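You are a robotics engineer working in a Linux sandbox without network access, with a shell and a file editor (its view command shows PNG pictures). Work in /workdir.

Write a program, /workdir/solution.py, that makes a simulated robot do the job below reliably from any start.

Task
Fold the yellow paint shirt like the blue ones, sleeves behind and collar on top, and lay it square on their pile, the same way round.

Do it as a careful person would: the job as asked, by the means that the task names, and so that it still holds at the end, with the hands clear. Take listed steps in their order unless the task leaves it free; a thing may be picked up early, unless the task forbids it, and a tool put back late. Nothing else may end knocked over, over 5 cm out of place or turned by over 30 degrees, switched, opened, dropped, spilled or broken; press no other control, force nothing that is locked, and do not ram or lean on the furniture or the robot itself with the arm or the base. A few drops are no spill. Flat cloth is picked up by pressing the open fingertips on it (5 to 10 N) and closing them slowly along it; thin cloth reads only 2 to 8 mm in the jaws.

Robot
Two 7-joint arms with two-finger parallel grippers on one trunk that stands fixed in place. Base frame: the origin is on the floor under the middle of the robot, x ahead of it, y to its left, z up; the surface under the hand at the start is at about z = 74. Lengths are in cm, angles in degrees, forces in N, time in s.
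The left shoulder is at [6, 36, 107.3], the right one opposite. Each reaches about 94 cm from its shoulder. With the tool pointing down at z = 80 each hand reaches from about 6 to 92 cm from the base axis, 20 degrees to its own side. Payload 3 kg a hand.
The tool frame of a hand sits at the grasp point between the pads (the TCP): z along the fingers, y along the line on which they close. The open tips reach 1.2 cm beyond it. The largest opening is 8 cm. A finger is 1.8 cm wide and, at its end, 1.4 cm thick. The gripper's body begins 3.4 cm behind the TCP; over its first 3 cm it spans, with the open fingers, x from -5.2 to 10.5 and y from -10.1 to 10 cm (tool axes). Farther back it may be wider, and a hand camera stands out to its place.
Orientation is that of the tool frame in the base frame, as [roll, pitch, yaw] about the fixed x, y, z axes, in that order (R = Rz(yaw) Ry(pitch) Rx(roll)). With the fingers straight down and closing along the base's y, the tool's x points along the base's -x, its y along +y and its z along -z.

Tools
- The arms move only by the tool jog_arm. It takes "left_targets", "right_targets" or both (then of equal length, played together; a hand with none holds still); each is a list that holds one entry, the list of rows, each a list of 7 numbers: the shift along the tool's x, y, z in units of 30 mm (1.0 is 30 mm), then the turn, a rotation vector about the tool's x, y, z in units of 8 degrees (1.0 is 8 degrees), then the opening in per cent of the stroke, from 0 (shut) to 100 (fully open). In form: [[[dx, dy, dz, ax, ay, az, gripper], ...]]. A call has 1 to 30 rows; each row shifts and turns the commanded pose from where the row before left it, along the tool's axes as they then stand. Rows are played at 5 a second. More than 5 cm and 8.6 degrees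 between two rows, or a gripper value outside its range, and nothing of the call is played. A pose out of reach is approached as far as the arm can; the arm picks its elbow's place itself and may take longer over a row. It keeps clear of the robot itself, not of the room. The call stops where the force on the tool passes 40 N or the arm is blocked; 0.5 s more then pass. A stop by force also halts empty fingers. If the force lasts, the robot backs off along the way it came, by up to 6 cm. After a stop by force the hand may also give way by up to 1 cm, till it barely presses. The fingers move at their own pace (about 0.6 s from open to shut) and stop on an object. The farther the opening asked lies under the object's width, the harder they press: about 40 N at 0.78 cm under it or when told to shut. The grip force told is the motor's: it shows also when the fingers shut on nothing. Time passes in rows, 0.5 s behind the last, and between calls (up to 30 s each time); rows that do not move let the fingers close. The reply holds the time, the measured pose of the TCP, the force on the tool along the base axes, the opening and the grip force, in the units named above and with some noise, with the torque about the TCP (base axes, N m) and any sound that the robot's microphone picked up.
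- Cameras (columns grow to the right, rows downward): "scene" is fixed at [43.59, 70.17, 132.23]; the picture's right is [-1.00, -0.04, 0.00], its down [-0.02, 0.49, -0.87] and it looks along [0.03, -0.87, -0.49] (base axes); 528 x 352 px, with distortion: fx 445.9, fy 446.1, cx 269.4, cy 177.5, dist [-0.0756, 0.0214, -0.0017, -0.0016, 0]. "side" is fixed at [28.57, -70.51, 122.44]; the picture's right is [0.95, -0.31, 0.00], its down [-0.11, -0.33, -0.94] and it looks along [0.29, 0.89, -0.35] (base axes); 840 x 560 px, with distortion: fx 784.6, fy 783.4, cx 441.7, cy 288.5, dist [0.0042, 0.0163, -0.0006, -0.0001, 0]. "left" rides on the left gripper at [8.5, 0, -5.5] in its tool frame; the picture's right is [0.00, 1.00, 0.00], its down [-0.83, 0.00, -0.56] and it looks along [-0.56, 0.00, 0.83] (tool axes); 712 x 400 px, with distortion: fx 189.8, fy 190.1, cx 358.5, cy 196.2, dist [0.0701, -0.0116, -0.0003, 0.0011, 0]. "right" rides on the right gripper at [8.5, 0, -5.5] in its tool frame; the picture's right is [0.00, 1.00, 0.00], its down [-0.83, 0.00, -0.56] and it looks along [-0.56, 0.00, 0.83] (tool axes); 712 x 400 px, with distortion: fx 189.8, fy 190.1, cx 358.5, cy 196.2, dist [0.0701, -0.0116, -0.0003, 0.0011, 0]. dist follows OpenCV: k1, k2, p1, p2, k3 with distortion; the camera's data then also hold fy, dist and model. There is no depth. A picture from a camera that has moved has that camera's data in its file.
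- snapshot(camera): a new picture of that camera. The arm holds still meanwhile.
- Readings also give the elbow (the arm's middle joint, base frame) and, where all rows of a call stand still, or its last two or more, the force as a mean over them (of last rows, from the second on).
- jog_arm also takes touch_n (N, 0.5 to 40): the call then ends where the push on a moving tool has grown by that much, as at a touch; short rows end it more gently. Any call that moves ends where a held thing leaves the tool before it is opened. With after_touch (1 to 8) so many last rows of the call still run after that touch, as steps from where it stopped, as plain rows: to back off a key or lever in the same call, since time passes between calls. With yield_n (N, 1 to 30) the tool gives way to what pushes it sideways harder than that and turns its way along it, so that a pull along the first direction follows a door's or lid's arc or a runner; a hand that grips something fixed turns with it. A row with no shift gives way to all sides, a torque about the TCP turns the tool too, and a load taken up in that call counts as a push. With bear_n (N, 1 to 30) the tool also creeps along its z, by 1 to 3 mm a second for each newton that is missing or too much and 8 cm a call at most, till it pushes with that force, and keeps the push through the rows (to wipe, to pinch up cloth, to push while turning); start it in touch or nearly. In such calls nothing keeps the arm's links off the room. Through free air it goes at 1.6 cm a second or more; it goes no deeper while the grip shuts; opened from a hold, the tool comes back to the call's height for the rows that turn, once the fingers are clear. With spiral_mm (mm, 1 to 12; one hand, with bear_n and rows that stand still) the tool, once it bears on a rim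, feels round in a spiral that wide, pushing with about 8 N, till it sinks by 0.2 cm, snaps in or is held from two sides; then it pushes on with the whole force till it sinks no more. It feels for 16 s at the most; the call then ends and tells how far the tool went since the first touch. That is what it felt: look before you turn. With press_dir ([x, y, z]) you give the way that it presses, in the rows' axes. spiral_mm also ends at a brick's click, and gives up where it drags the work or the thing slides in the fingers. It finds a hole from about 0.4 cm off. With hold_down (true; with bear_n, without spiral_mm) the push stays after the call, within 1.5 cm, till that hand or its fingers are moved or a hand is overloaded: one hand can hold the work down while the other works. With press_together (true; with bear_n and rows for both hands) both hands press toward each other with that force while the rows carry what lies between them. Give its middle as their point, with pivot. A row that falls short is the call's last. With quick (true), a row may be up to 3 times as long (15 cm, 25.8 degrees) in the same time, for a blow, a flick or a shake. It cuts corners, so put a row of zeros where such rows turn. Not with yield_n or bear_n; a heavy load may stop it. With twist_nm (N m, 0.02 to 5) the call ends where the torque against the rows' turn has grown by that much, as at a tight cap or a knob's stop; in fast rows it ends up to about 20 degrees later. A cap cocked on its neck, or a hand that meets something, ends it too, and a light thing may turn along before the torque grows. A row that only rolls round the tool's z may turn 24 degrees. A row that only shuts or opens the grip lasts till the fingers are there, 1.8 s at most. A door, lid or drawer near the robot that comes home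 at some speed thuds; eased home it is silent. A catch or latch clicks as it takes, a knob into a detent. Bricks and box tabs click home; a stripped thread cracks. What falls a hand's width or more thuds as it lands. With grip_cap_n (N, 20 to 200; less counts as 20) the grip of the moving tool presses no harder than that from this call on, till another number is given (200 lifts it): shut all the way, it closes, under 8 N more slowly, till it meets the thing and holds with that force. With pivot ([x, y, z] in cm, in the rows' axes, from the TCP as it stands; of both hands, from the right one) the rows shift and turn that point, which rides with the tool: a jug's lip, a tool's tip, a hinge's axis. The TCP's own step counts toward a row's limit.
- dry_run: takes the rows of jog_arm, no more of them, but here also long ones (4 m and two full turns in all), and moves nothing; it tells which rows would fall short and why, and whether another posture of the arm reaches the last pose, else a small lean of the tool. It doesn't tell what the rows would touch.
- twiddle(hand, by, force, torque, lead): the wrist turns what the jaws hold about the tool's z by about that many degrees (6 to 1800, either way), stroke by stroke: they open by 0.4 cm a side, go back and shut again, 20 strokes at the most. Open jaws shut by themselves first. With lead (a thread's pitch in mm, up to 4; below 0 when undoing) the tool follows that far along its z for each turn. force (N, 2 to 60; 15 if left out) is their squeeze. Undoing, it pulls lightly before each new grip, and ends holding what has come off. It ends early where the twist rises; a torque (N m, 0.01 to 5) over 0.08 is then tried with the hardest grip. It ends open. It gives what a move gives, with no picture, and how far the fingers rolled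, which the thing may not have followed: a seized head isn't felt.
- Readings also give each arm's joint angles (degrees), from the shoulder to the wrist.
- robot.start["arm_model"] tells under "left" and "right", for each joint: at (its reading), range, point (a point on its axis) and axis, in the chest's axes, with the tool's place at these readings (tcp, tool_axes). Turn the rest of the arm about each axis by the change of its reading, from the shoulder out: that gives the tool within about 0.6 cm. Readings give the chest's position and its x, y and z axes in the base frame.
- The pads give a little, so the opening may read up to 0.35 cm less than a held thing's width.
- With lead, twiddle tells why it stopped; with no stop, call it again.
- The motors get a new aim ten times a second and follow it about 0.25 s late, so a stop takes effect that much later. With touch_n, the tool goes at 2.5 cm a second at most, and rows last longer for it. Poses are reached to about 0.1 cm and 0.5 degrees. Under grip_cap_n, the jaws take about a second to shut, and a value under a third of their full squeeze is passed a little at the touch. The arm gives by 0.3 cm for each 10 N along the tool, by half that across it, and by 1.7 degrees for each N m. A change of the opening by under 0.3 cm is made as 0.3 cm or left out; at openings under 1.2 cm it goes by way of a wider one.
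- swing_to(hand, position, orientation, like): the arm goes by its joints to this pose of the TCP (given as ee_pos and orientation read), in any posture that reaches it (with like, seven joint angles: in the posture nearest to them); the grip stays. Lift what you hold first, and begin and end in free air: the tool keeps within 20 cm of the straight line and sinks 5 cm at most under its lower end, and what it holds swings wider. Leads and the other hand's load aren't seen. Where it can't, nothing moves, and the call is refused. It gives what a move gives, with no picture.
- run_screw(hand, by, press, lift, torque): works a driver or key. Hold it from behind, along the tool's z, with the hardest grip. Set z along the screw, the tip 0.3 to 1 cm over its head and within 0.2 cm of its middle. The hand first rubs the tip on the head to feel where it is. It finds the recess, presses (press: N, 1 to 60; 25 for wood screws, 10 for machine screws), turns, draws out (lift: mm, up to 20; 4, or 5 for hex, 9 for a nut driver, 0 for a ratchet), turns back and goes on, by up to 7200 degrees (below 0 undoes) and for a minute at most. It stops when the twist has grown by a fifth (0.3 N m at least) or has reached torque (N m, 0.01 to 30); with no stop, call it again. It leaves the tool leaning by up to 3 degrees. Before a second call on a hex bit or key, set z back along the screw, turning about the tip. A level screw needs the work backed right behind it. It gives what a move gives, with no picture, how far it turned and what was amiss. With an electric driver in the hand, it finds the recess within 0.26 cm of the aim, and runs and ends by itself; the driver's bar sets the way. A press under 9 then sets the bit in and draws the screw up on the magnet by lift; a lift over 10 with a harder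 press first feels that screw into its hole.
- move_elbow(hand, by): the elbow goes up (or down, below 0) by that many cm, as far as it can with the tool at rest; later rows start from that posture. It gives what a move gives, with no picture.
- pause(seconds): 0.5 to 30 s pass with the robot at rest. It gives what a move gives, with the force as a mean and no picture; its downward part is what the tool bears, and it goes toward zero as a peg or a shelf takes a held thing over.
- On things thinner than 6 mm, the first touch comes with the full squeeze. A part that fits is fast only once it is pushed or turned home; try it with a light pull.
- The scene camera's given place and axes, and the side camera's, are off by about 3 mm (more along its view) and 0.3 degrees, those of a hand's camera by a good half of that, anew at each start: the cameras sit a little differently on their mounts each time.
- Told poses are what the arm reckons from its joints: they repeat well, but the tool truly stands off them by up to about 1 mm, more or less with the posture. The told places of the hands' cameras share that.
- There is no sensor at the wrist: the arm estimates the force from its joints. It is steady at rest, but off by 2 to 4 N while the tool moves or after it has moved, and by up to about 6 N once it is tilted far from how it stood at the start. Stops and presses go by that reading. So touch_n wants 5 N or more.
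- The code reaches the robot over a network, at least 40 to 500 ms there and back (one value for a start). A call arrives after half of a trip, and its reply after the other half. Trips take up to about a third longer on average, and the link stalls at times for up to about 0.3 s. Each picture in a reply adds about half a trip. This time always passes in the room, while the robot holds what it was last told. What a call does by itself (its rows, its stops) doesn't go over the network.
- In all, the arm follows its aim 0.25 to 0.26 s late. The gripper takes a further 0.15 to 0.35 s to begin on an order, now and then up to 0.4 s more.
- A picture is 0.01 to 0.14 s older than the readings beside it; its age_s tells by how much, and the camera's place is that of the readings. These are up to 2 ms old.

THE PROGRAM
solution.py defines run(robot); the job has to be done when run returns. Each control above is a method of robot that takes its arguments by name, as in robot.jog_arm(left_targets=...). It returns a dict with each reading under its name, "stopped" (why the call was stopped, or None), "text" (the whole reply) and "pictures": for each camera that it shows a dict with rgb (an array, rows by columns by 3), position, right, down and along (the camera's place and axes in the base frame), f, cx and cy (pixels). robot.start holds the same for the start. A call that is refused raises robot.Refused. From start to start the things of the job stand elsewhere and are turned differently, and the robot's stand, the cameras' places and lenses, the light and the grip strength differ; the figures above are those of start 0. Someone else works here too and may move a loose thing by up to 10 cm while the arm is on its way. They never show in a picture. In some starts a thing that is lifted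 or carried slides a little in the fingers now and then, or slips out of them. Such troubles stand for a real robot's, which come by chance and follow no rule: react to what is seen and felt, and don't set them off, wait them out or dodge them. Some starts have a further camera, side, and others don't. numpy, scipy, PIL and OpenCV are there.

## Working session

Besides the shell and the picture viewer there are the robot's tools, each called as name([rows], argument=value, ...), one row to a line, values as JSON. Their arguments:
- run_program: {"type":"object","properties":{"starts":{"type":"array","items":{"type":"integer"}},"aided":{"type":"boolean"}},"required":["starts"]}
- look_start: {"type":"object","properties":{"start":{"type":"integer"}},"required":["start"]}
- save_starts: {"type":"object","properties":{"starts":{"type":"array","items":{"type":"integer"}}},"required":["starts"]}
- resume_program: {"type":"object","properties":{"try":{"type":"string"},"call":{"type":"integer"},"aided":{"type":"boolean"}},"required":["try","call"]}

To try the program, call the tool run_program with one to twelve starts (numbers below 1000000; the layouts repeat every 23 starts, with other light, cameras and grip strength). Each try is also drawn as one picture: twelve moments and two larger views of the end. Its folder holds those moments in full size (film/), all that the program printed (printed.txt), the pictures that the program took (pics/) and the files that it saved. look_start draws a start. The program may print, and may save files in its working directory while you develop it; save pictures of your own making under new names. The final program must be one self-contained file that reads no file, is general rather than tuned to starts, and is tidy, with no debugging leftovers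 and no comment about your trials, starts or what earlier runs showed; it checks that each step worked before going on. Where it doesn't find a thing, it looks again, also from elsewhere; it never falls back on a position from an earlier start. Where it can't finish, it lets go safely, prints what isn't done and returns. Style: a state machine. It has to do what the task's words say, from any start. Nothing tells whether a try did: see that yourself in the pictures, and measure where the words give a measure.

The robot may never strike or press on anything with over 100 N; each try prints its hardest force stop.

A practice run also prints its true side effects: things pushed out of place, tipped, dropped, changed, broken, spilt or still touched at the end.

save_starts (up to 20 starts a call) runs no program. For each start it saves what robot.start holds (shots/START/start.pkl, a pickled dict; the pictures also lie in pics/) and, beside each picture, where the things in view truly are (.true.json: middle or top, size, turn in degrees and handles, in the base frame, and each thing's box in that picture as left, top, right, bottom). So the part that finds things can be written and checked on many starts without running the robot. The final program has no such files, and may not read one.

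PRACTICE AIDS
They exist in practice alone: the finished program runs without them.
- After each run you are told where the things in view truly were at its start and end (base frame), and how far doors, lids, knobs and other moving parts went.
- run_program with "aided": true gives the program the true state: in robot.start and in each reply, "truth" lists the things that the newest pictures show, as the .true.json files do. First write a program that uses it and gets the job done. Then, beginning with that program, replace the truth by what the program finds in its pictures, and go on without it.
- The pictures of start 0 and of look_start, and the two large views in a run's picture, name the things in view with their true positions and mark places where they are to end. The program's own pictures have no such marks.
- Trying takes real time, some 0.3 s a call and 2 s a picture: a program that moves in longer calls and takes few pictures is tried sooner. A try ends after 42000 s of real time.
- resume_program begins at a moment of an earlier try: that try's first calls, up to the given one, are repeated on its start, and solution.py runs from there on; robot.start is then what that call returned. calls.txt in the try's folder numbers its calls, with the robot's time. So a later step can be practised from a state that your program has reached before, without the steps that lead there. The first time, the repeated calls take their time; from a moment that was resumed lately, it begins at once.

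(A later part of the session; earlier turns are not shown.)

View /workdir/dev/m1.png

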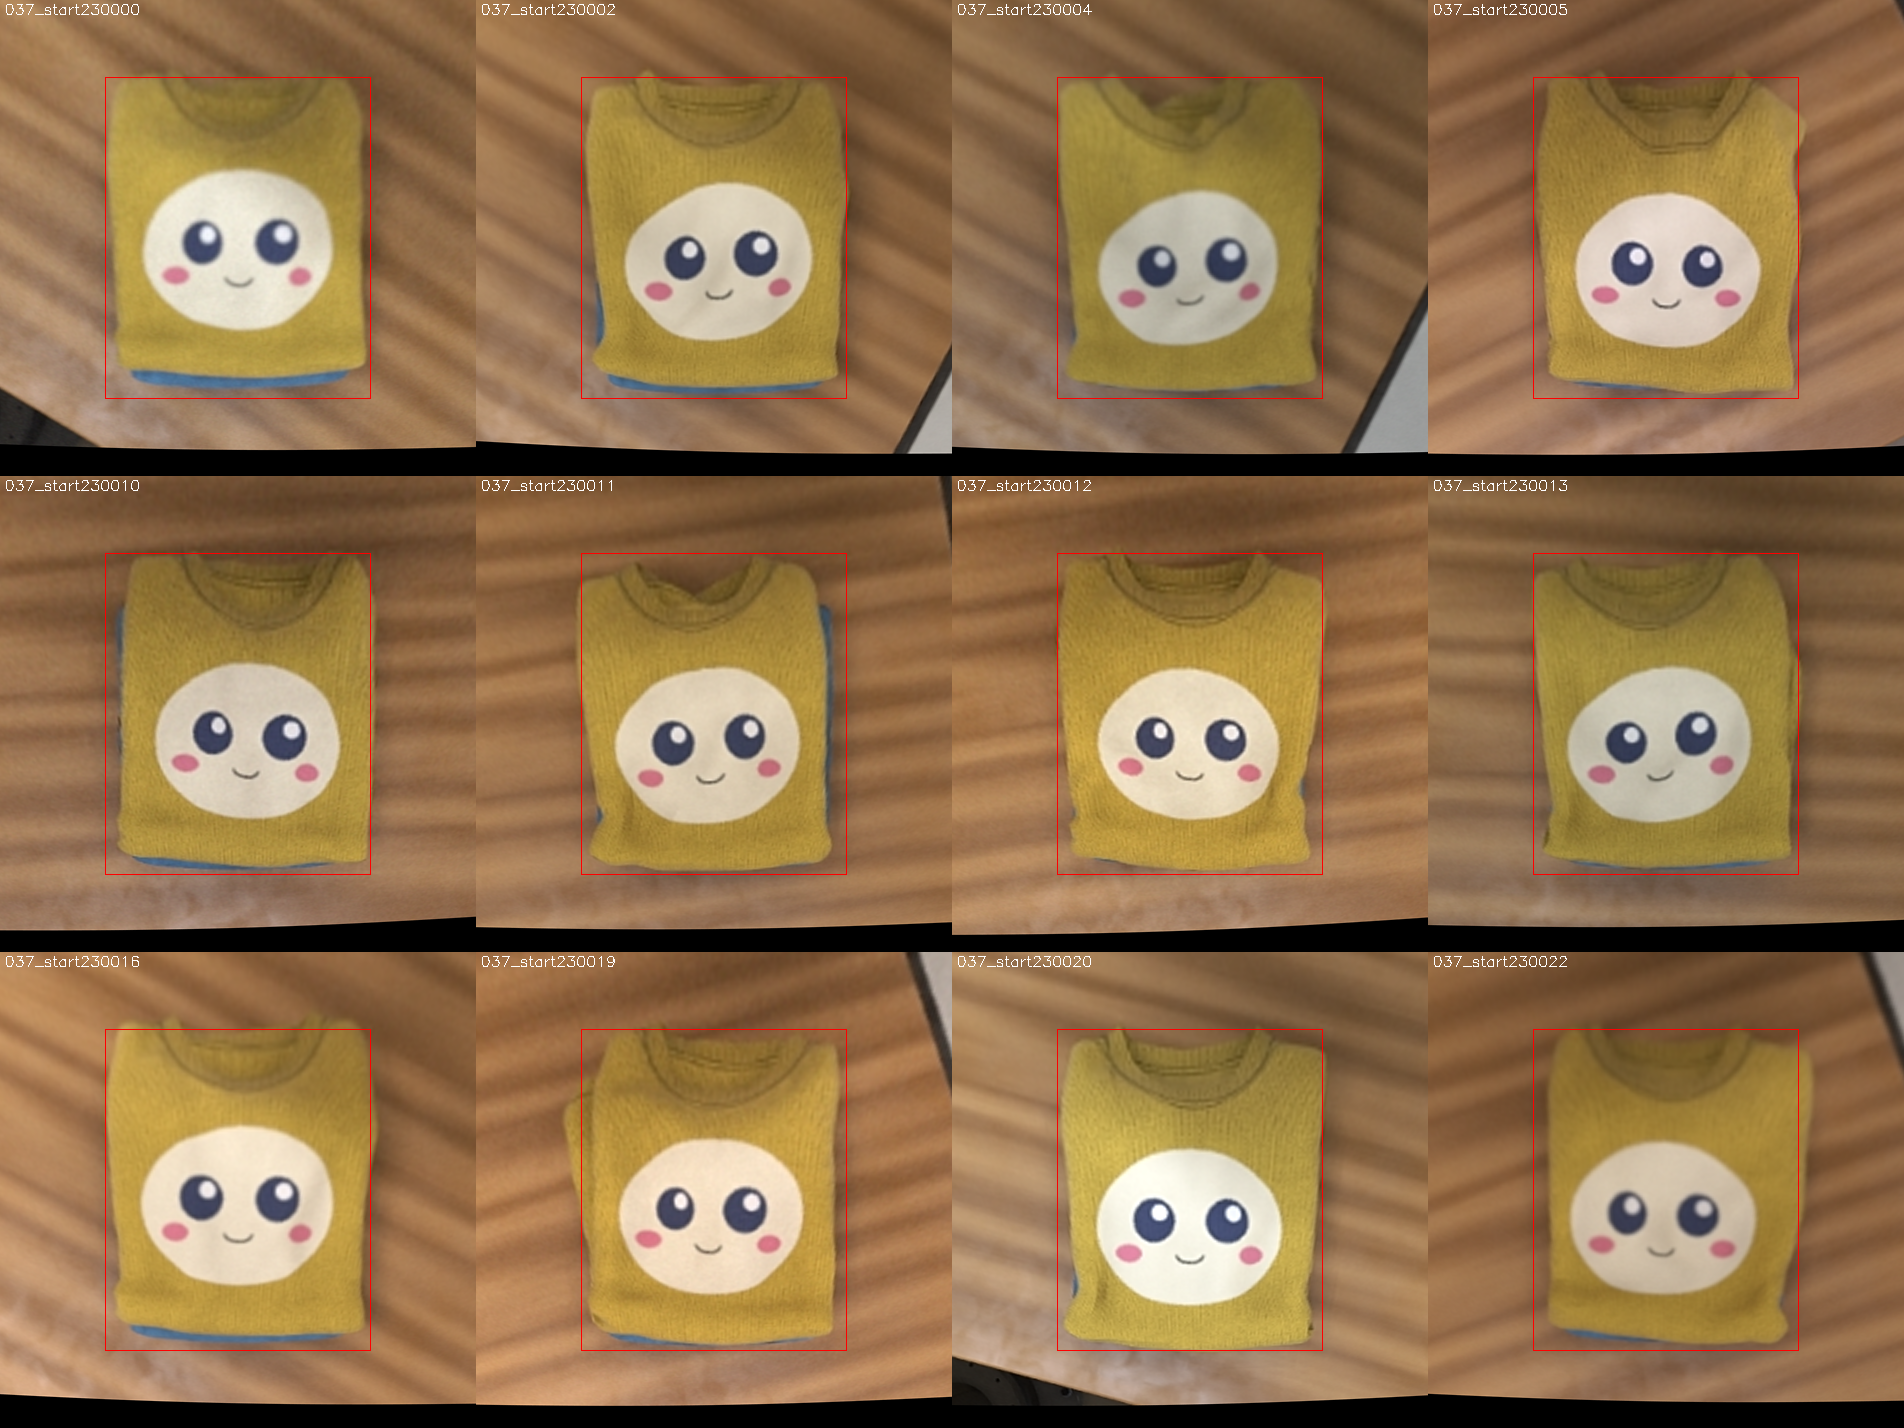

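View /workdir/runs/037_start230019/film.png

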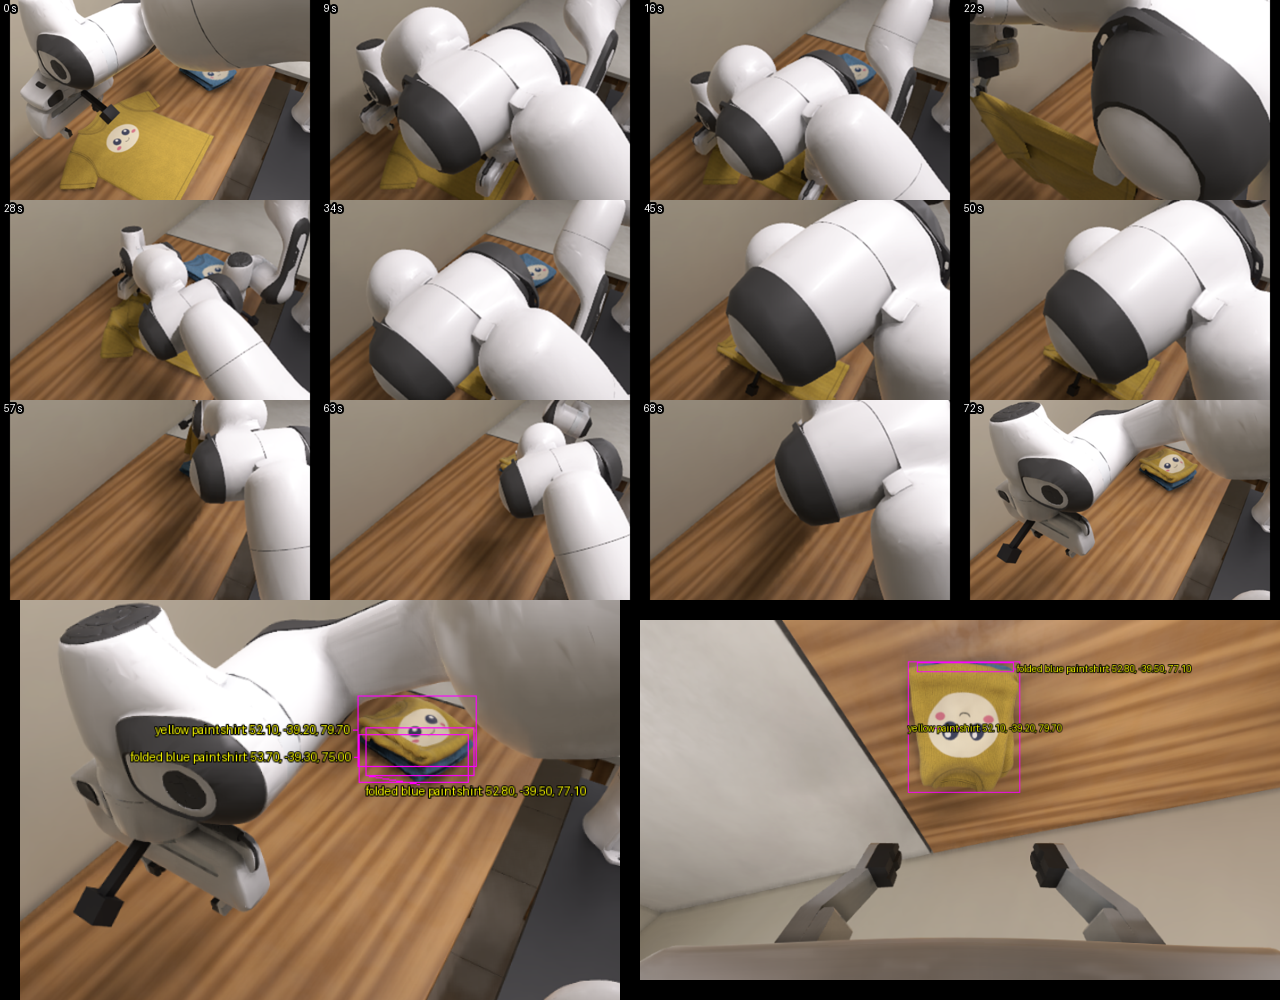

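```bash
cd /workdir && ls runs/037_start230019/pics | head -60; cat runs/037_start230019/calls.txt | cut -c1-160; cat solution.py
```

```text
000_left.json
000_left.png
000_right.json
000_right.png
000_scene.json
000_scene.png
000_side.json
000_side.png
002_left.json
002_left.png
003_right.json
003_right.png
007_left.json
007_left.png
008_right.json
008_right.png
023_left.json
023_left.png
024_right.json
024_right.png
029_left.json
029_left.png
030_right.json
030_right.png
039_left.json
039_left.png
040_right.json
040_right.png
048_right.json
048_right.png
1 3.3 s jog_arm
2 3.5 s snapshot
3 3.9 s snapshot
4 4.4 s dry_run
5 8.7 s jog_arm
6 8.9 s snapshot
7 9.3 s snapshot
8 10.9 s jog_arm
9 12.8 s jog_arm
10 16.1 s jog_arm
11 17.3 s jog_arm
12 21.5 s jog_arm
13 27.9 s jog_arm
14 32.8 s jog_arm
15 34.2 s jog_arm
16 35.6 s jog_arm
17 38.8 s jog_arm
18 39.0 s snapshot
19 39.3 s snapshot
20 40.5 s jog_arm
21 42.8 s jog_arm
22 43.0 s dry_run
23 43.3 s snapshot
24 43.6 s snapshot
25 45.1 s jog_arm
26 47.0 s jog_arm
27 50.1 s jog_arm
28 53.1 s jog_arm
29 57.4 s jog_arm
30 57.6 s snapshot
31 58.0 s snapshot
32 62.9 s jog_arm
33 64.3 s jog_arm
34 66.2 s jog_arm
35 68.0 s jog_arm
36 71.8 s jog_arm
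37 72.1 s snapshot
"""Fold the yellow shirt like the blue ones and lay it on their pile.

Both hands pinch the left fold line, lay the shirt face down and roll it back,
which puts both sleeves behind.  They then pinch the strip across its middle,
so that it hangs folded in half, and lay it on the pile, collar first.
Lengths are in cm and angles in degrees.  In a shirt's own frame, u runs from
the hem (or the fold) to the collar and v to the left.
"""
from contextlib import suppress
from dataclasses import dataclass

import cv2
import numpy as np
from scipy.ndimage import map_coordinates
from scipy.spatial.transform import Rotation

HANDS = ("left", "right")
UP = np.array([0.0, 0.0, 1.0])
TABLE = 74.0


def mirrored(half):
    """A symmetric outline, anticlockwise, from its left half."""
    half = np.array(half, float)
    return np.vstack([half * [1, -1], half[-2::-1]])


def ellipse(u, along, across):
    t = np.linspace(0, 2 * np.pi, 24, endpoint=False)
    return np.c_[u + along * np.cos(t), across * np.sin(t)]


# The open shirt, from the middle of its hem.
SHIRT = mirrored([(0, 16.6), (26, 16.6), (24.7, 20.3), (33.6, 25.7),
                  (40.6, 14), (44.6, 5.5), (43.4, 0)])
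# The strip that it makes with its sides folded behind.
STRIP_LENGTH, STRIP_PRINT_U = 43.3, 28.55
# A folded shirt of the pile, from its middle.
FOLDED = mirrored([(-11.2, 7.8), (-9.5, 9.2), (8.6, 9.0), (11.1, 5.2), (10.2, 0)])
FOLDED_PRINT_U = -4.8
FOLDED_SIZE = (22.9, 18.9)
PILE_TOP = TABLE + 4.2


# ---------------------------------------------------------------- geometry

def unit(angle):
    return np.array([np.cos(np.radians(angle)), np.sin(np.radians(angle)), 0.0])


def about(axis, angle):
    return Rotation.from_rotvec(np.radians(angle) * np.asarray(axis)).as_matrix()


def down(yaw):
    """Fingers down; at yaw 0 they close along y and the camera is behind them."""
    return about(UP, yaw) @ np.diag([-1.0, 1.0, -1.0])


def wrap(angle):
    return (angle + 180) % 360 - 180


@dataclass
class Place:
    """A point on the table and a heading."""
    x: float
    y: float
    heading: float

    @property
    def u(self):
        return unit(self.heading)

    @property
    def v(self):
        return unit(self.heading + 90)

    @property
    def pose(self):
        return np.array([[self.x, self.y, self.heading]])

    def at(self, u, v, z=0.0):
        return np.array([self.x, self.y, z]) + u * self.u + v * self.v

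    def moved(self, u, v, turn=0.0):
        return Place(*self.at(u, v)[:2], self.heading + turn)

    def local(self, points):
        return (np.asarray(points)[..., :2] - [self.x, self.y]) @ np.c_[self.u[:2], self.v[:2]]

    def halfway_to(self, other):
        return Place((self.x + other.x) / 2, (self.y + other.y) / 2,
                     self.heading + wrap(other.heading - self.heading) / 2)

    def differs(self, other, shift, turn):
        return (np.hypot(self.x - other.x, self.y - other.y) > shift
                or abs(wrap(self.heading - other.heading)) > turn)

    def __str__(self):
        return f"({self.x:.1f}, {self.y:.1f}) at {self.heading:.1f} degrees"


# ---------------------------------------------------------------- vision

CELL = 0.25
MAP_X = np.arange(10, 95, CELL)
MAP_Y = np.arange(-85, 65, CELL)
MAP_GRID = np.stack(np.meshgrid(MAP_X, MAP_Y, indexing="ij"), axis=-1)


def hsv_of(rgb):
    return cv2.split(cv2.cvtColor(rgb.astype(np.float32) / 255, cv2.COLOR_RGB2HSV))


@dataclass
class Tint:
    """The limits between colours under one camera's colour cast."""
    hue: float = 36.5               # between wood and yellow cloth
    saturation: float = 0.31        # between white things and wood


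def tint_of(picture):
    """The colour limits, if the picture shows both wood and yellow cloth."""
    hue, saturation, value = hsv_of(cv2.GaussianBlur(picture["rgb"], (0, 0), 1.5))
    warm = (saturation > 0.35) & (value > 0.2) & (hue > 15) & (hue < 65)
    hue, saturation = hue[warm], saturation[warm]
    if hue.size < 2000:
        return None
    split = np.mean(np.percentile(hue, [5, 95]))
    for _ in range(10):
        wood, cloth = hue[hue <= split], hue[hue > split]
        if min(wood.size, cloth.size) < 500:
            return None
        wood, cloth = np.median(wood), np.median(cloth)
        split = (wood + cloth) / 2
    return Tint(split, 0.6 * np.median(saturation[hue <= split])) if cloth > 1.3 * wood else None


class TopView:
    """A hand camera's picture redrawn from above on a level plane, sorted by colour."""

    def __init__(self, picture, tint, z):
        self.eye, self.z = np.asarray(picture["position"], float), z
        ray = np.dstack([MAP_GRID, np.full(MAP_GRID.shape[:2], z)]) - self.eye
        depth = np.maximum(ray @ picture["along"], 1e-3)
        x, y = ray @ picture["right"] / depth, ray @ picture["down"] / depth
        x, y = np.clip(x, -3, 3), np.clip(y, -3, 3)
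        k1, k2, p1, p2, k3 = picture.get("dist", np.zeros(5))
        r2 = x * x + y * y
        gain = 1 + r2 * (k1 + r2 * (k2 + r2 * k3))
        col = picture["cx"] + picture["f"] * (x * gain + 2 * p1 * x * y + p2 * (r2 + 2 * x * x))
        row = picture["cy"] + picture.get("fy", picture["f"]) * (
            y * gain + p1 * (r2 + 2 * y * y) + 2 * p2 * x * y)
        rows, cols = picture["rgb"].shape[:2]
        gripper = (y > 0.62) | ((y > 0.22) & (np.abs(x) < 0.25 + 1.5 * y))
        self.seen = (r2 < 3.5) & ~gripper & (col > 1) & (col < cols - 2) & (row > 1) & (row < rows - 2)
        self.rgb = cv2.remap(cv2.GaussianBlur(picture["rgb"], (0, 0), 0.7),
                             np.where(self.seen, col, -9).astype(np.float32),
                             np.where(self.seen, row, -9).astype(np.float32), cv2.INTER_LINEAR)
        hue, saturation, value = hsv_of(self.rgb)
        lit = self.seen & (value > 0.1)
        self.yellow = lit & (saturation > tint.saturation + 0.09) & (hue > tint.hue) & (hue < 75)
        self.wood = lit & (saturation > tint.saturation) & (hue > 12) & (hue <= tint.hue)
        self.blue = self.seen & (value > 0.05) & (saturation > 0.2) & (hue > 170) & (hue < 235)
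        self.pale = self.seen & (value > 0.35) & (saturation <= tint.saturation) & ~self.blue


def largest(mask):
    """The largest patch of a mask, with its holes filled."""
    mask = cv2.morphologyEx(mask.astype(np.uint8), cv2.MORPH_OPEN, np.ones((3, 3), np.uint8))
    contours, _ = cv2.findContours(mask, cv2.RETR_EXTERNAL, cv2.CHAIN_APPROX_NONE)
    patch = np.zeros_like(mask)
    if contours:
        cv2.drawContours(patch, [max(contours, key=cv2.contourArea)], 0, 1, cv2.FILLED)
    return patch > 0


def area(mask):
    return np.count_nonzero(mask) * CELL ** 2


def placed(outline, poses):
    """An outline at many poses (x, y, heading): an array of poses by points by 2."""
    turn = np.radians(poses[:, 2:3])
    c, s = np.cos(turn), np.sin(turn)
    return np.stack([poses[:, :1] + c * outline[:, 0] - s * outline[:, 1],
                     poses[:, 1:2] + s * outline[:, 0] + c * outline[:, 1]], axis=-1)


def densified(outline, spacing=1.0):
    ends = np.roll(outline, -1, axis=0)
    return np.vstack([np.linspace(a, b, int(np.ceil(np.linalg.norm(b - a) / spacing)), endpoint=False)
                      for a, b in zip(outline, ends)])


class Evidence:
    """A signed map that can be summed inside outlines, by Green's theorem."""

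    def __init__(self, weights):
        weights = cv2.GaussianBlur(weights.astype(np.float32), (0, 0), 1.0)
        self.running = (np.cumsum(weights, axis=0) - weights / 2) * CELL

    def inside(self, outlines):
        step = np.roll(outlines, -1, axis=1) - outlines
        cells = (outlines + step / 2 - [MAP_X[0], MAP_Y[0]]) / CELL
        sums = map_coordinates(self.running, np.moveaxis(cells, -1, 0), order=1, mode="nearest")
        return (sums * step[..., 1]).sum(axis=1)


def best_place(score, guesses):
    """Climb from the best few guesses to the pose with the highest score."""
    moves = np.stack(np.meshgrid(*[(0, -1, 1)] * 3), axis=-1).reshape(-1, 3) * [1, 1, 2.5]
    found = []
    for pose in guesses[np.argsort(-score(guesses))[:4]]:
        for size in (2, 1, 0.5, 0.25, 0.12, 0.06):
            for _ in range(12):
                scores = score(pose + size * moves)
                if scores.argmax() == 0:
                    break
                pose = pose + size * moves[scores.argmax()]
        found.append((scores.max(), *pose))
    _, x, y, heading = max(found)
    return Place(x, y, wrap(heading))


def guesses_round(mask, middle_u):
    """Poses of any heading that put a thing's middle near the middle of a mask."""
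    x, y = MAP_GRID[mask].mean(axis=0)
    shifts = (-6, -3, 0, 3, 6)
    return np.array([[x + dx - middle_u * unit(a)[0], y + dy - middle_u * unit(a)[1], a]
                     for a in range(-180, 180, 10) for dx in shifts for dy in shifts])


def mask_of(outline, place):
    points = placed(outline, place.pose)[0]
    cells = (points - [MAP_X[0], MAP_Y[0]]) / CELL
    mask = np.zeros(MAP_GRID.shape[:2], np.uint8)
    cv2.fillPoly(mask, [np.round(cells[:, ::-1] * 16).astype(np.int32)], 1, shift=4)
    return mask > 0


def cloth_votes(views):
    """Above 0 where the views show yellow cloth, below 0 where they show table or pile."""
    return sum(v.yellow.astype(float) - v.wood - v.blue for v in views)


def cloth_score(votes, outline):
    """A function that tells, for many poses of an outline, the area of cloth less that of table in it."""
    evidence, outline = Evidence(np.clip(votes, -1, 1)), densified(outline)
    return lambda poses: evidence.inside(placed(outline, poses))


def lies_at(views, outline, place):
    """Whether the cloth shows in this outline, and fits no place nearby clearly better."""
    score = cloth_score(cloth_votes(views), outline)
    here, best = score(place.pose), score(best_place(score, place.pose).pose)
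    return here[0] > 200 and best[0] - here[0] < 100


def find_shirt(views):
    """Where the open shirt lies, and how well it fills its outline (0 to 1)."""
    votes = cloth_votes(views)
    cloth = largest(votes > 0)
    if area(cloth) < 300:
        return None, 0.0
    place = best_place(cloth_score(votes, SHIRT), guesses_round(cloth, 23))
    model = mask_of(SHIRT, place)
    wrong = area(model & (votes < 0)) + area(cloth & ~model)
    return place, area(cloth & model) / (area(cloth & model) + wrong)


def find_pile(views, near=None):
    """Where the pile's top shirt lies, and which share of it shows (0 to 1)."""
    blue = largest(np.any([v.blue for v in views], axis=0))
    if area(blue) < 60:
        return None, 0.0
    rim, emblem = densified(FOLDED, 0.7), ellipse(FOLDED_PRINT_U, 5.1, 6.6)
    cues = []
    for view in views:
        top = view.blue | (view.pale & filled_hull(blue))
        cues.append((view, Evidence(top.astype(float) - view.wood - 0.5 * (view.pale & ~top)),
                     Evidence((view.pale & top).astype(float) - view.blue)))

    def on_plane(view, points, z):
        return view.eye[:2] + (points - view.eye[:2]) * (view.eye[2] - view.z) / (view.eye[2] - z)

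    def score(poses):
        edge, total = placed(rim, poses), 0.0
        along = np.roll(edge, -1, axis=1) - np.roll(edge, 1, axis=1)
        for view, body, white in cues:
            facing = ((view.eye[:2] - edge) * along[..., ::-1] * [1, -1]).sum(axis=-1) > 0
            shape = np.where(facing[..., None], on_plane(view, edge, TABLE + 0.6),
                             on_plane(view, edge, PILE_TOP - 1.2))
            total += body.inside(shape)
            total += white.inside(on_plane(view, placed(emblem, poses), PILE_TOP - 0.4))
        return total

    guesses = guesses_round(blue, 0)
    if near is not None:
        guesses = guesses[np.abs(wrap(guesses[:, 2] - near.heading)) < 45]
    place = best_place(score, guesses)
    model = mask_of(FOLDED, place)
    shown = np.any([v.blue | v.pale for v in views], axis=0) & filled_hull(blue)
    return place, area(shown & model) / area(model)


def filled_hull(mask):
    hull = np.zeros(mask.shape, np.uint8)
    cv2.fillConvexPoly(hull, cv2.convexHull(cv2.findNonZero(mask.astype(np.uint8))), 1)
    return hull > 0


@dataclass
class Packet:
    """The shirt when partly or wholly folded: its frame is at its middle."""
    place: Place
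    length: float
    width: float
    fill: float
    print_at: np.ndarray
    print_area: float
    points: np.ndarray      # all of its cloth, in the base frame

    @property
    def outline(self):
        return np.array([(-1, -1), (1, -1), (1, 1), (-1, 1)]) * [self.length / 2, self.width / 2]

    @property
    def hem(self):
        """The middle of a strip's hem, from three cues, as one end may hang over the table's edge."""
        cues = -self.length / 2, self.print_at[0] - STRIP_PRINT_U, self.length / 2 - STRIP_LENGTH
        return self.place.moved(np.median(cues), 0)

    def __str__(self):
        return f"{self.length:.1f} by {self.width:.1f} cm at {self.place}"


def find_packet(views, heading):
    """The folded cloth's outline, with its long axis near the given heading."""
    votes = cloth_votes(views)
    mask = largest(cv2.morphologyEx((votes > 0).astype(np.uint8), cv2.MORPH_CLOSE,
                                    np.ones((5, 5), np.uint8)))
    if area(mask) < 150:
        return None
    mask |= filled_hull(mask) & (votes == 0)
    points = MAP_GRID[mask]

    def bounds(angle):
        return np.percentile(Place(0, 0, angle).local(points[::3]), [0.7, 99.3], axis=0)

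    heading = min(heading + np.arange(-30, 30.1, 3), key=lambda a: np.prod(np.ptp(bounds(a), axis=0)))
    heading = min(heading + np.arange(-3, 3.1, 0.5), key=lambda a: np.prod(np.ptp(bounds(a), axis=0)))
    low, high = bounds(heading)
    length, width = (high - low) / 0.986
    place = Place(0, 0, heading).moved(*(low + high) / 2)
    white = largest(mask & (votes <= 0) & np.any([v.pale for v in views], axis=0))
< truncated lines 426-716 >
...          raise Trouble("the shirt no longer lies where it was seen")

    def pinch(self, least_gap):
        """Close the fingertips slowly along the cloth; if they catch too little, spread it again."""
        arms, opening = self.arms, self.arms.opening["left"]
        arms.grip(HANDS, opening, rows=6, bear_n=7.5)
        arms.grip(HANDS, 0, rows=4, bear_n=7.5)
        if arms.reading["stopped"] or max(map(arms.gap, HANDS)) > 1.2:
            arms.grip(HANDS, 0, rows=2, bear_n=7.5)
        if min(map(arms.gap, HANDS)) < least_gap:
            arms.grip(HANDS, opening, rows=10, bear_n=7.5)
            raise Trouble("the fingers caught too little cloth")

    def slide_pile(self, goal):
        """Push the pile to the goal, with both fingertips of the right hand at the foot of one side."""
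        start, end = goal.local(self.pile.at(0, 0)), np.zeros(2)
        behind = np.array([slant_of(start), np.sign(start[1])])
        rotation = leaning(goal, "right", 0, 15 if start[1] < 0 else -32)

        def beside(middle, gap, height):
            return {"right": (goal.at(*middle + (10.3 + gap) * behind, TABLE + height), rotation, 100)}

        self.arms.move(beside(start, 4.5, 20))
        self.arms.move(beside(start, 4.5, 4), beside(start, 3.5, 1.75), step=2.5)
        self.arms.move(beside(end, 0, 1.75), step=0.7)
        self.pile = goal
        self.arms.move(beside(end, 4, 3), beside(end, 4.5, 20), step=3)

    def withdraw(self):
        """Lift the hands clear of the table."""
        arms = self.arms
        low = [h for h in HANDS if arms.position(h)[2] < TABLE + 20]
        if low:
            with suppress(Trouble):
                arms.move({h: arms.raised(h, TABLE + 22) for h in low})

    def over_pile(self, *points):
        return [over_pile(self.pile.moved(*LAYING_OFFSET), point, self.style) for point in points]

    def choose_style(self, *ways_before):
        """Take the first style in which both arms reach all the way over the pile, if any does."""
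        for self.style in STYLES:
            if self.arms.reaches(*ways_before, *self.over_pile(LOOKING, *LAYING, *LEAVING)):
                return True
        self.style = STYLES[0]
        return False

    def side_lifted(self):
        return along_side(self.line.moved(0, -4), TABLE + 26)

    def way_to_pile(self):
        return across(self.line, TABLE + 27), across(Place(58, -5, self.pile.heading / 2), TABLE + 28)

    def pile_is_away(self):
        return self.home is not None and self.pile.differs(self.home, 3, 15)

    def recognise(self):
        """The state that goes on from how the shirt lies in the pictures, if any."""
        shirt, match = find_shirt(self.views(TABLE + 0.3))
        if match > 0.88:
            self.line = shirt.moved(np.mean(SIDE_GRIP_U), SIDE_FOLD_V, -TAPER)
            self.strip, self.footprint = None, (SHIRT, shirt)
            return self.take_side
        cloth = find_packet(self.views(TABLE + 0.7), 0)
        if cloth is None:
            return None
        if not cloth.place.differs(self.pile, 12, 180):
            return self.check
        if not (40 < cloth.length < 48 and cloth.print_area > 30 and cloth.print_at[0] > 2):
            return None
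        self.strip, self.footprint = cloth, (cloth.outline, cloth.place)
        neat = 16.6 < cloth.width < 20.5 and cloth.fill > 0.94 and cloth.print_at[1] > -1.8
        if neat or self.refolds >= MOST_REFOLDS:
            return self.take_middle
        print(f"The sides are not folded evenly ({cloth}); folding them again.")
        self.refolds += 1
        self.line = cloth.hem.moved(np.mean(SIDE_GRIP_U),
                                    min(cloth.print_at[1] + SIDE_FOLD_V, cloth.width / 2 - 0.3))
        return self.take_side

    # ------------------------------------------------------------ states

    def survey(self):
        """Find the pile and the shirt, from further places while one of them is unclear."""
        best, state = 0.5, None
        for outlook in OUTLOOKS if self.setbacks or self.draws else (None, *OUTLOOKS):
            if outlook:
                self.arms.move(opened(outlook, 100))
                self.look()
            pile, shown = find_pile(self.views(PILE_TOP - 0.7))
            if shown > best:
                self.pile, best = pile, shown
            if self.pile:
                state = self.recognise() or state
            if state and (best > 0.85 or state == self.check):
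                break
        if not state:
            self.undone += ": it does not lie flat in view" if self.pile else ": the pile is not in view"
        return state or self.finish

    def draw_nearer(self):
        """Draw the open shirt to the left under the left fingertips, so that both hands can take it."""
        def over(place, z):
            return {"left": (place.at(0, 0, z), down(place.heading - 90), 100)}

        self.draws += 1
        arms, start = self.arms, self.footprint[1].moved(*DRAWN_AT)
        end = Place(start.x - 2, start.y + 11, start.heading - np.clip(start.heading, -10, 10))
        arms.move({**opened(OUTLOOKS[0], 100), **over(start, TABLE + 16)})
        self.confirm_cloth()
        arms.move(over(start, TABLE + 2.1))
        arms.grip(["left"], 100, rows=5, bear_n=5)
        track = arms.tracks([over(end, arms.position("left")[2])], step=0.8, turn=0.8)["left"]
        arms.jog({"left": arms.rows("left", track)}, bear_n=5)
        self.withdraw()
        return self.survey

    def take_side(self):
        """Pinch the left fold line at the hem and at the shoulder."""
        line = self.line
        ready = {"left": (np.array([58, 25, 98]), down(-90)),
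                 "right": (np.array([42, -10, 98]), down(line.heading))}
        approach = opened(ready, 50), along_side(line, TABLE + 12)
        reachable = self.arms.reaches(*approach, along_side(line, TABLE + 1.5), self.side_lifted())
        if not reachable and self.strip is None and line.y < 20 and self.draws < MOST_SLIDES:
            return self.draw_nearer
        self.arms.move(*approach)
        self.confirm_cloth()
        self.arms.move(along_side(line, TABLE + 2.1))
        self.pinch(HOLDS_CLOTH)
        self.arms.move(along_side(line, TABLE + 6), step=3)
        return self.fold_sides

    def fold_sides(self):
        """Let the left side fall behind, draw the shirt out face down, and turn it over its right side."""
        def held(right, height, tilt=0, turn=0):
            return along_side(BOARD.moved(0, -right, turn), TABLE + height, tilt)

        def turned_back(short, height):
            return held(end + short, height, turn=-4 * TAPER)

        pile_edge = max(self.pile.at(*corner)[1] for corner in FOLDED)
        far = BOARD.y - np.clip(pile_edge + 6, -10, -2)
        end = far + 1.6 - 2 * STRIP_WIDTH
        self.arms.move(self.side_lifted(), held(3, 37, 20), held(0, 37, 20), step=3)
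        self.arms.move(held(2, 35.5, 20), held(8, 32, 20), held(far - 6, 8), held(far, 3.5), step=2.2)
        self.arms.move(held(far - 7, 9.5), turned_back(6, 9.5), turned_back(1, 4.2), turned_back(0, 2.6),
                       step=2.2)
        self.arms.move(opened(turned_back(-0.3, 2.7), 30))
        self.arms.move(turned_back(-1.7, 4), turned_back(-1.7, 12))
        self.rise_over_strip(BOARD.moved(1.5, -end - STRIP_WIDTH / 2))
        self.look()
        self.undone = "the yellow shirt is only partly folded"
        state = self.recognise()
        if not state:
            raise Trouble("the shirt does not lie as a strip")
        return state

    def fetch_pile(self):
        """Slide the pile to the left till both hands can reach over it."""
        self.fetches += 1
        self.locate_pile()
        self.home = self.home or self.pile
        way = self.pile.local(EASY_PILE)
        goals = [self.pile.moved(slant_of(way) * shift, shift) for shift in np.arange(4, max(way[1] - 6, 5))]
        self.slide_pile(min(goals, key=lambda goal: max(shortfall(goal), 0.9)))
        self.locate_pile()
        return self.take_middle

    def take_middle(self):
        """Pinch the cross fold through all its layers."""
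        self.line = line = self.strip.hem.moved(CROSS_FOLD_U, 0)
        reachable = shortfall(self.pile) < 2.8
        if reachable:
            self.rise_over_strip(self.strip.place)
            self.arms.move(opened(across(line, TABLE + 15), 90))
            reachable = self.choose_style(*self.way_to_pile())
        if not reachable and self.fetches < MOST_SLIDES and self.pile.local(EASY_PILE)[1] > 10:
            return self.fetch_pile
        if not reachable:
            self.undone += ": the pile is out of reach"
            return self.finish
        self.confirm_cloth()
        self.arms.move(across(line, TABLE + 2.6))
        self.pinch(HOLDS_FLAPS if self.setbacks < 3 else HOLDS_CLOTH)
        return self.carry

    def carry(self):
        """Lift the strip, so that it hangs folded in half, and bring it over the pile."""
        lifted, halfway = self.way_to_pile()
        self.arms.move(lifted, step=2.5)
        self.arms.move(halfway, *self.over_pile(LOOKING), step=3.5, turn=6)
        self.aims = 0
        return self.aim

    def aim(self):
        """Look at the pile once more, and follow it if it has been moved."""
        self.aims += 1
        self.look()
        seen, shown = find_pile(self.views(PILE_TOP - 0.7), self.pile)
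        if shown > 0.3 and not seen.differs(self.pile, 1.5, 6):
            self.pile = self.pile.halfway_to(seen)
            return self.lay
        if self.aims > MOST_AIMS:
            raise Trouble("the pile cannot be seen clearly")
        if shown > 0.3:
            self.pile, outlook = seen, LOOKING
            self.choose_style()
        else:
            outlook = (LOOKING[0] - 4 * self.aims, 30, 30)
        self.arms.move(*self.over_pile(outlook), step=3, turn=6)
        return self.aim

    def lay(self):
        """Set the collar end down and lay the fold back to the pile's near edge."""
        self.arms.move(*self.over_pile(*LAYING), step=2)
        self.undone = "the yellow shirt does not lie neatly on the pile"
        self.arms.move(opened(*self.over_pile(LAYING[-1]), 35))
        self.arms.move(*self.over_pile(*LEAVING), step=2)
        pile, z = self.pile, PILE_TOP + 20
        self.arms.move({"left": (np.array([pile.x, pile.y + 24, z]), leaning(pile, "left", 15, 25)),
                        "right": (pile.at(-3, -10, z), leaning(pile, "right", 0, 10))})
        return self.check

    def check(self):
        """Measure the folded shirt against the pile, with the hands clear."""
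        views = self.view_pile(PILE_TOP + 1.2)
        packet = find_packet(views, self.pile.heading)
        if packet is None:
            raise Trouble("the shirt is not on the pile")
        if self.seat:
            self.pile = packet.place.moved(*self.seat)
        self.seat = (*packet.place.local(self.pile.at(0, 0)), self.pile.heading - packet.place.heading)
        faults = faults_of(packet, self.pile, area(largest(views[0].blue)))
        self.undone = f"the yellow shirt is on the pile, but {' and '.join(faults)}" if faults else None
        print(f"The folded shirt measures {packet}; the pile is at {self.pile}.")
        cloth = self.pile.local(packet.points)
        self.bulge = cloth[np.abs(cloth[:, 1]).argmax()]
        overhang = abs(self.bulge[1]) - FOLDED_SIZE[1] / 2
        return self.pat if MOST_OVERHANG < overhang < 5 and self.pats < MOST_PATS else self.finish

    def pat(self):
        """Push in a side that bulges over the pile's edge, with the fingertips just above the pile."""
        self.pats += 1
        u, side = np.clip(self.bulge[0], -6.5, 6.5), np.sign(self.bulge[1])
        rotation, clear = leaning(self.pile, "right", 0, -15 * side), abs(self.bulge[1]) + 3

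        def beside(v, height):
            return {"right": (self.pile.at(u, side * v, PILE_TOP + height), rotation, 40)}

        self.arms.move(beside(clear, 12))
        self.arms.move(beside(clear, 1.8), step=2.5)
        self.seat = None
        self.arms.move(beside(PAT_V, 1.8), step=0.7)
        self.arms.move(beside(clear, 2.3), beside(clear, 14), step=2)
        return self.check

    def finish(self):
        """Slide a fetched pile back to where it stood, and leave the hands clear."""
        self.withdraw()
        if not self.pile_is_away() or self.returns >= MOST_SLIDES:
            return None
        self.returns += 1
        self.slide_pile(self.home)
        if self.seat:
            return self.check
        self.locate_pile()
        return self.finish

    def let_go(self):
        """Put down what the hands hold, and look at things anew."""
        self.undone = self.undone or "the yellow shirt is not checked again"
        arms = self.arms
        shut = [h for h in HANDS if arms.opening[h] == 0]
        if any(map(arms.holds, shut)):
            near_pile = any(np.linalg.norm(self.pile.local(arms.position(h))) < 25 for h in shut)
            floor = (PILE_TOP if near_pile else TABLE) + 5
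            with suppress(Trouble):
                arms.move({h: arms.raised(h, min(floor, arms.position(h)[2])) for h in shut}, step=3)
        if shut:
            arms.grip(shut, 50, rows=2)
        self.withdraw()
        return self.survey if self.setbacks <= MOST_SETBACKS else self.finish


def slant_of(way):
    """How far the pile goes along u for each cm to the side, within what a push at its side allows."""
    return np.clip(way[0] / max(abs(way[1]), 1), -0.35, 0.35)


def faults_of(packet, pile, uncovered):
    """In what the folded shirt differs from those under it."""
    cloth, half = pile.local(packet.points), np.array(FOLDED_SIZE) / 2
    low, high = cloth.min(axis=0), cloth.max(axis=0)
    tests = {"it is not of the pile's size": np.abs(high - low - FOLDED_SIZE).max() > 2.5,
             "it is off the pile's edges": np.abs([low + half, high - half]).max() > 2.5 or uncovered > 60,
             "a side sticks out": np.abs(cloth[:, 1]).max() - half[1] > 1.5,
             "it lies askew": abs(wrap(packet.place.heading - pile.heading)) > 8,
             "it is not smooth and square": packet.fill < 0.9 or packet.print_area < 75,
             "its collar is out of place": packet.print_at[0] > 0 or abs(packet.print_at[1]) > 2.5}
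    return [fault for fault, failed in tests.items() if failed]


def run(robot):
    job = Job(robot)
    state = job.survey
    while state:
        try:
            state = state()
        except (Trouble, robot.Refused) as trouble:
            print(f"Setback in {state.__name__}: {trouble}.")
            job.setbacks += 1
            state = job.let_go if job.setbacks <= MOST_SETBACKS + 1 else None
    undone = "; ".join(filter(None, [job.undone, job.pile_is_away() and "the pile is not back in its place"]))
    print(f"Not done: {undone}." if undone else "Done: the yellow shirt lies folded on the pile.")
```

```bash
cd /workdir && sed -n 335,640p solution.py
```

```text
    def __str__(self):
        return f"{self.length:.1f} by {self.width:.1f} cm at {self.place}"


def find_packet(views, heading):
    """The folded cloth's outline, with its long axis near the given heading."""
    votes = cloth_votes(views)
    mask = largest(cv2.morphologyEx((votes > 0).astype(np.uint8), cv2.MORPH_CLOSE,
                                    np.ones((5, 5), np.uint8)))
    if area(mask) < 150:
        return None
    mask |= filled_hull(mask) & (votes == 0)
    points = MAP_GRID[mask]

    def bounds(angle):
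        return np.percentile(Place(0, 0, angle).local(points[::3]), [0.7, 99.3], axis=0)

    heading = min(heading + np.arange(-30, 30.1, 3), key=lambda a: np.prod(np.ptp(bounds(a), axis=0)))
    heading = min(heading + np.arange(-3, 3.1, 0.5), key=lambda a: np.prod(np.ptp(bounds(a), axis=0)))
    low, high = bounds(heading)
    length, width = (high - low) / 0.986
    place = Place(0, 0, heading).moved(*(low + high) / 2)
    white = largest(mask & (votes <= 0) & np.any([v.pale for v in views], axis=0))
    print_at = place.local(MAP_GRID[white]).mean(axis=0) if white.any() else np.zeros(2)
    return Packet(place, length, width, area(mask) / (length * width), print_at, area(white), points)


# ---------------------------------------------------------------- arms

HOLDS_CLOTH = 0.15       # the least jaw gap with cloth in it


class Trouble(Exception):
    """A step did not work."""


class Arms:
    """Both arms, moved through waypoints: dicts of hand -> (position, rotation[, opening])."""

    def __init__(self, robot):
        self.robot, self.reading = robot, robot.start
        self.opening = {h: 0.0 if self.gap(h) < 1.2 else min(100.0, self.gap(h) / 0.08) for h in HANDS}

    def gap(self, hand):
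        return self.reading[hand + "_finger_gap"]

    def holds(self, hand):
        return self.opening[hand] == 0 and self.gap(hand) >= HOLDS_CLOTH

    def position(self, hand):
        return np.array(self.reading[hand + "_ee_pos"], float)

    def rotation(self, hand):
        return Rotation.from_euler("xyz", self.reading[hand + "_orientation"], degrees=True).as_matrix()

    def pose(self, hand):
        return self.position(hand), self.rotation(hand)

    def raised(self, hand, z):
        return np.append(self.position(hand)[:2], z), self.rotation(hand)

    def rows(self, hand, poses, limited=True):
        position, rotation = self.pose(hand)
        rows = []
        for goal, turned, opening in poses:
            shift = rotation.T @ (goal - position)
            turn = Rotation.from_matrix(rotation.T @ turned).as_rotvec(degrees=True)
            if limited:
                shift *= min(1, 4.9 / max(np.linalg.norm(shift), 1e-9))
                turn *= min(1, 8.5 / max(np.linalg.norm(turn), 1e-9))
            rows.append([float(n) for n in (*shift / 3, *turn / 8, np.clip(opening, 0, 100))])
            position = position + rotation @ shift
            rotation = rotation @ Rotation.from_rotvec(turn, degrees=True).as_matrix()
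        return [rows]

    def tracks(self, ways, step, turn):
        """The waypoints cut into rows of at most that step and turn."""
        now = {h: (*self.pose(h), self.opening[h]) for h in ways[0]}
        tracks = {h: [] for h in now}
        for way in ways:
            goal = {h: (*way[h], now[h][2])[:3] for h in now}
            spin = {h: Rotation.from_matrix(now[h][1].T @ goal[h][1]).as_rotvec() for h in now}
            count = int(np.ceil(max(max(np.linalg.norm(goal[h][0] - now[h][0]) / step,
                                        np.degrees(np.linalg.norm(spin[h])) / turn, 1) for h in now)))
            for h, (position, rotation, opening) in now.items():
                tracks[h] += [(position + t * (goal[h][0] - position),
                               rotation @ Rotation.from_rotvec(t * spin[h]).as_matrix(),
                               opening + t * (goal[h][2] - opening))
                              for t in np.arange(1, count + 1) / count]
            now = goal
        return tracks

    def move(self, *ways, step=4.5, turn=8.0):
        """Follow the waypoints; where an arm stalls at a row, go on with the next few."""
        tracks, stalls = self.tracks(ways, step, turn), 0
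        while True:
            part = {h: track[:30] for h, track in tracks.items()}
            self.jog({h: self.rows(h, poses) for h, poses in part.items()})
            stopped = self.reading["stopped"]
            if any(self.opening[h] == 0 and not self.holds(h) for h in part):
                raise Trouble("the shirt slipped out of the fingers")
            if stopped and "near the" not in stopped and "left the tool" not in stopped:
                raise Trouble(stopped)
            misses = np.max([[np.linalg.norm(self.position(h) - pose[0]) for pose in poses]
                             for h, poses in part.items()], axis=0)
            arrived = misses[-1] < 1.2 and not stopped
            stalls += not arrived
            if stalls > 3:
                raise Trouble(f"a move ended {misses[-1]:.1f} cm short")
            done = len(misses) if arrived else min(misses.argmin() + 1, len(misses) - 1)
            tracks = {h: track[done:] for h, track in tracks.items()}
            if not all(tracks.values()):
                return

    def take_posture(self, hand, joints):
        """Bring an arm's joints near these angles, with the hand ending where it is."""
        if np.abs(np.subtract(self.reading[hand + "_joint angles"], joints)).max() > 10:
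            with suppress(self.robot.Refused):
                self.reading = self.robot.swing_to(hand=hand, position=self.reading[hand + "_ee_pos"],
                                                   orientation=self.reading[hand + "_orientation"],
                                                   like=list(joints))

    def grip(self, hands, opening, rows=1, **options):
        self.jog({h: [[[0.0] * 6 + [float(o)] for o in np.linspace(self.opening[h], opening, rows + 1)[1:]]]
                  for h in hands}, **options)

    def jog(self, rows, **options):
        self.reading = self.robot.jog_arm(**{h + "_targets": r for h, r in rows.items()}, **options)
        for hand, played in rows.items():
            self.opening[hand] = played[0][-1][6]

    def reaches(self, *ways):
        rows = {h + "_targets": self.rows(h, [(*way[h][:2], 50) for way in ways], limited=False)
                for h in ways[0]}
        return "fall short" not in self.robot.dry_run(**rows)["text"]


# ---------------------------------------------------------------- hand poses

SHOULDER = {"left": np.array([6, 36, 107.3]), "right": np.array([6, -36, 107.3])}
SIDE = {"left": 1, "right": -1}
HAND_LENGTH, WRIST_OFFSET = 20.7, 8.8
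LONGEST_ARM, SHORTEST_ARM = 71.1, 36.5     # from shoulder to wrist, with a margin

SIDE_GRIP_U = (2.0, 39.5)     # where the right and the left hand hold the side fold
SIDE_FOLD_V = 8.85            # that fold, from the middle line
STRIP_WIDTH = 17.0            # between the two side folds
TAPER = 0.55                  # their angle to the middle line, as the shoulders spread in the air
CROSS_FOLD_U = 20.4           # the cross fold, from the hem
CROSS_GRIP_V = 5.2            # where the hands hold it, from the middle line
# The cross fold's way over the pile, as (u, height, lean of the fingers).
LOOKING = (2, 24, 40)
LAYING = ((10.5, 23, 50), (9.5, 20, 50), (3.5, 15, 45), (-4, 7, 35), (-6.8, 4.3, 32), (-8.5, 2.8, 30))
LAYING_OFFSET = (0, -0.15, -1.5)     # as the cloth hangs a little to the left of the hands
LEAVING = ((-9.8, 4.2, 28), (-9, 9, 25))


@dataclass
class Style:
    """One of several postures for two hands that work close together."""
    left_roll: float
    right_roll: float
    lean: float


STYLES = (Style(26, 25, 0.55), Style(36, 32, 0), Style(20, 25, 1))


def along_side(line, z, tilt=0.0):
    """The hands at the two ends of a side fold, cameras outward, fingers tilted to the left."""
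    half = (SIDE_GRIP_U[1] - SIDE_GRIP_U[0]) / 2
    return {"left": (line.at(half, 0, z), about(line.u, tilt) @ down(line.heading - 180)),
            "right": (line.at(-half, 0, z), about(line.u, tilt) @ down(line.heading))}


def leaning(place, hand, lean, roll):
    """Fingers that close along u, lean toward the collar and are rolled inward."""
    return (about(place.v, -lean) @ about(place.u, -SIDE[hand] * roll)
            @ down(place.heading - SIDE[hand] * 90))


def across(line, z):
    """The hands on the cross fold, cameras outward and rolled apart."""
    return {h: (line.at(0, SIDE[h] * CROSS_GRIP_V, z), leaning(line, h, 0, 15)) for h in HANDS}


def from_shoulder(hand, position, rotation):
    """The vector from the shoulder to the back of the hand."""
    return position - HAND_LENGTH * rotation[:, 2] - SHOULDER[hand]


def stretch(hand, position, rotation):
    """The least distance from shoulder to wrist that this pose allows."""
    arm = from_shoulder(hand, position, rotation)
    along = arm @ rotation[:, 2]
    return np.hypot(along, np.sqrt(arm @ arm - along ** 2) - WRIST_OFFSET)


def left_over_pile(pile, point, style):
    """The left hand rolled as far as its reach needs, and by how much it must still be set back."""
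    u, height, lean = point
    lean = lean if height > 10 else lean * style.lean
    for back in np.arange(0, 25, 0.25):
        for roll in np.linspace(style.left_roll, 42, 7):
            pose = pile.at(u - back, CROSS_GRIP_V, PILE_TOP + height), leaning(pile, "left", lean, roll)
            if stretch("left", *pose) <= LONGEST_ARM:
                return pose, back
    return pose, back


def over_pile(pile, point, style):
    """The cross fold held over the pile."""
    u, height, lean = point
    left, back = left_over_pile(pile, point, style)
    position = pile.at(u - back, -CROSS_GRIP_V, PILE_TOP + height)
    for right_lean in np.linspace(min(lean, 30), 0, 13):
        right = position, leaning(pile, "right", right_lean, style.right_roll)
        if np.linalg.norm(from_shoulder("right", *right)) >= SHORTEST_ARM:
            break
    return {"left": left, "right": right}


def shortfall(pile):
    """By how much the left hand falls short of the way over the pile."""
    return max(left_over_pile(pile, point, STYLES[0])[1] for point in LAYING)


def opened(way, opening):
    return {hand: (*pose[:2], opening) for hand, pose in way.items()}


# ---------------------------------------------------------------- the job

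HOLDS_FLAPS = 0.5            # the least jaw gap with the folded-in sides caught as well
BOARD = Place(50, 33, 3)     # where both arms can draw the shirt out to the right
EASY_PILE = (50, -15)        # toward where a far pile is slid
DRAWN_AT = (29, 16)          # where on the open shirt the fingertips draw it along
MOST_OVERHANG = 1.1          # how far a side of the laid shirt may stand over the pile's edge
PAT_V = 8.2                  # how far in a side is patted, as it springs back a little
MOST_SETBACKS, MOST_DOUBTS, MOST_REFOLDS, MOST_SLIDES, MOST_AIMS, MOST_PATS = 5, 3, 2, 3, 4, 4

# Poses from which the hand cameras overlook the table.
OUTLOOKS = (
    {"left": (np.array([50, 32, 104]), down(-90)), "right": (np.array([43, -38, 106]), down(0))},
    {"left": (np.array([54, 18, 108]), down(-60)), "right": (np.array([52, -46, 106]), down(70))},
    {"left": (np.array([60, 36, 106]), down(-110)), "right": (np.array([50, -10, 106]), down(60))},
)
# Joint angles over the strip that keep the forearms apart when the hands come together.
FOREARMS_APART = {"left": (-11, -14, 17, 138, 5, 55, -85), "right": (7, 7, 29, 115, -4, 58, -55)}


class Job:
    """A state machine: each state is a method that returns the next one.

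    survey -> take_side -> fold_sides -> take_middle -> carry -> aim -> lay -> check -> finish

    draw_nearer brings a shirt into reach before take_side.  fetch_pile does so for
    the pile before take_middle, and finish slides it back.  pat mends what check finds.
    Any Trouble leads through let_go back to survey, which tells from the pictures
    how far the work has come.
    """

    def __init__(self, robot):
        self.robot, self.arms = robot, Arms(robot)
        self.pictures = {camera: robot.start["pictures"][camera] for camera in HANDS}
        self.tints = {}
        self.pile = None
        self.strip = None       # the shirt with its sides folded behind
        self.line = None        # the next fold line
        self.footprint = None   # the cloth's outline and place
        self.home = None        # where a fetched pile belongs
        self.seat = None        # the pile's place as seen from the shirt on it
        self.bulge = None       # the laid shirt's outermost point, in the pile's frame
        self.style = STYLES[0]
        self.setbacks = self.doubts = self.draws = self.refolds = 0
        self.fetches = self.aims = self.pats = self.returns = 0
        self.undone = "the yellow shirt is not folded"

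    # ------------------------------------------------------------ helpers

    def look(self, cameras=HANDS):
        self.pictures = {c: self.robot.snapshot(camera=c)["pictures"][c] for c in cameras}

    def views(self, z):
        for camera, picture in self.pictures.items():
            self.tints[camera] = self.tints.get(camera) or tint_of(picture)
        return [TopView(p, self.tints[c] or Tint(), z) for c, p in self.pictures.items()]

    def view_pile(self, z):
        """Look straight down on the pile, with the left hand out of the way."""
        above = self.pile.at(-1, 0, PILE_TOP + 29), down(self.pile.heading)
        self.arms.move(opened({"left": OUTLOOKS[0]["left"], "right": above}, 100))
        self.look(("right",))
        return self.views(z)

    def locate_pile(self):
        pile, shown = find_pile(self.view_pile(PILE_TOP - 0.7))
        if shown < 0.7:
            raise Trouble("the pile is not where it was seen")
        self.pile = pile

    def rise_over_strip(self, place):
        """Hold the hands high on both sides of the strip, with the forearms apart."""
        self.arms.move({h: (place.at(0, 17 * SIDE[h], TABLE + 30), leaning(place, h, 0, 0), 100)
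                        for h in HANDS})
        for hand in HANDS:
```

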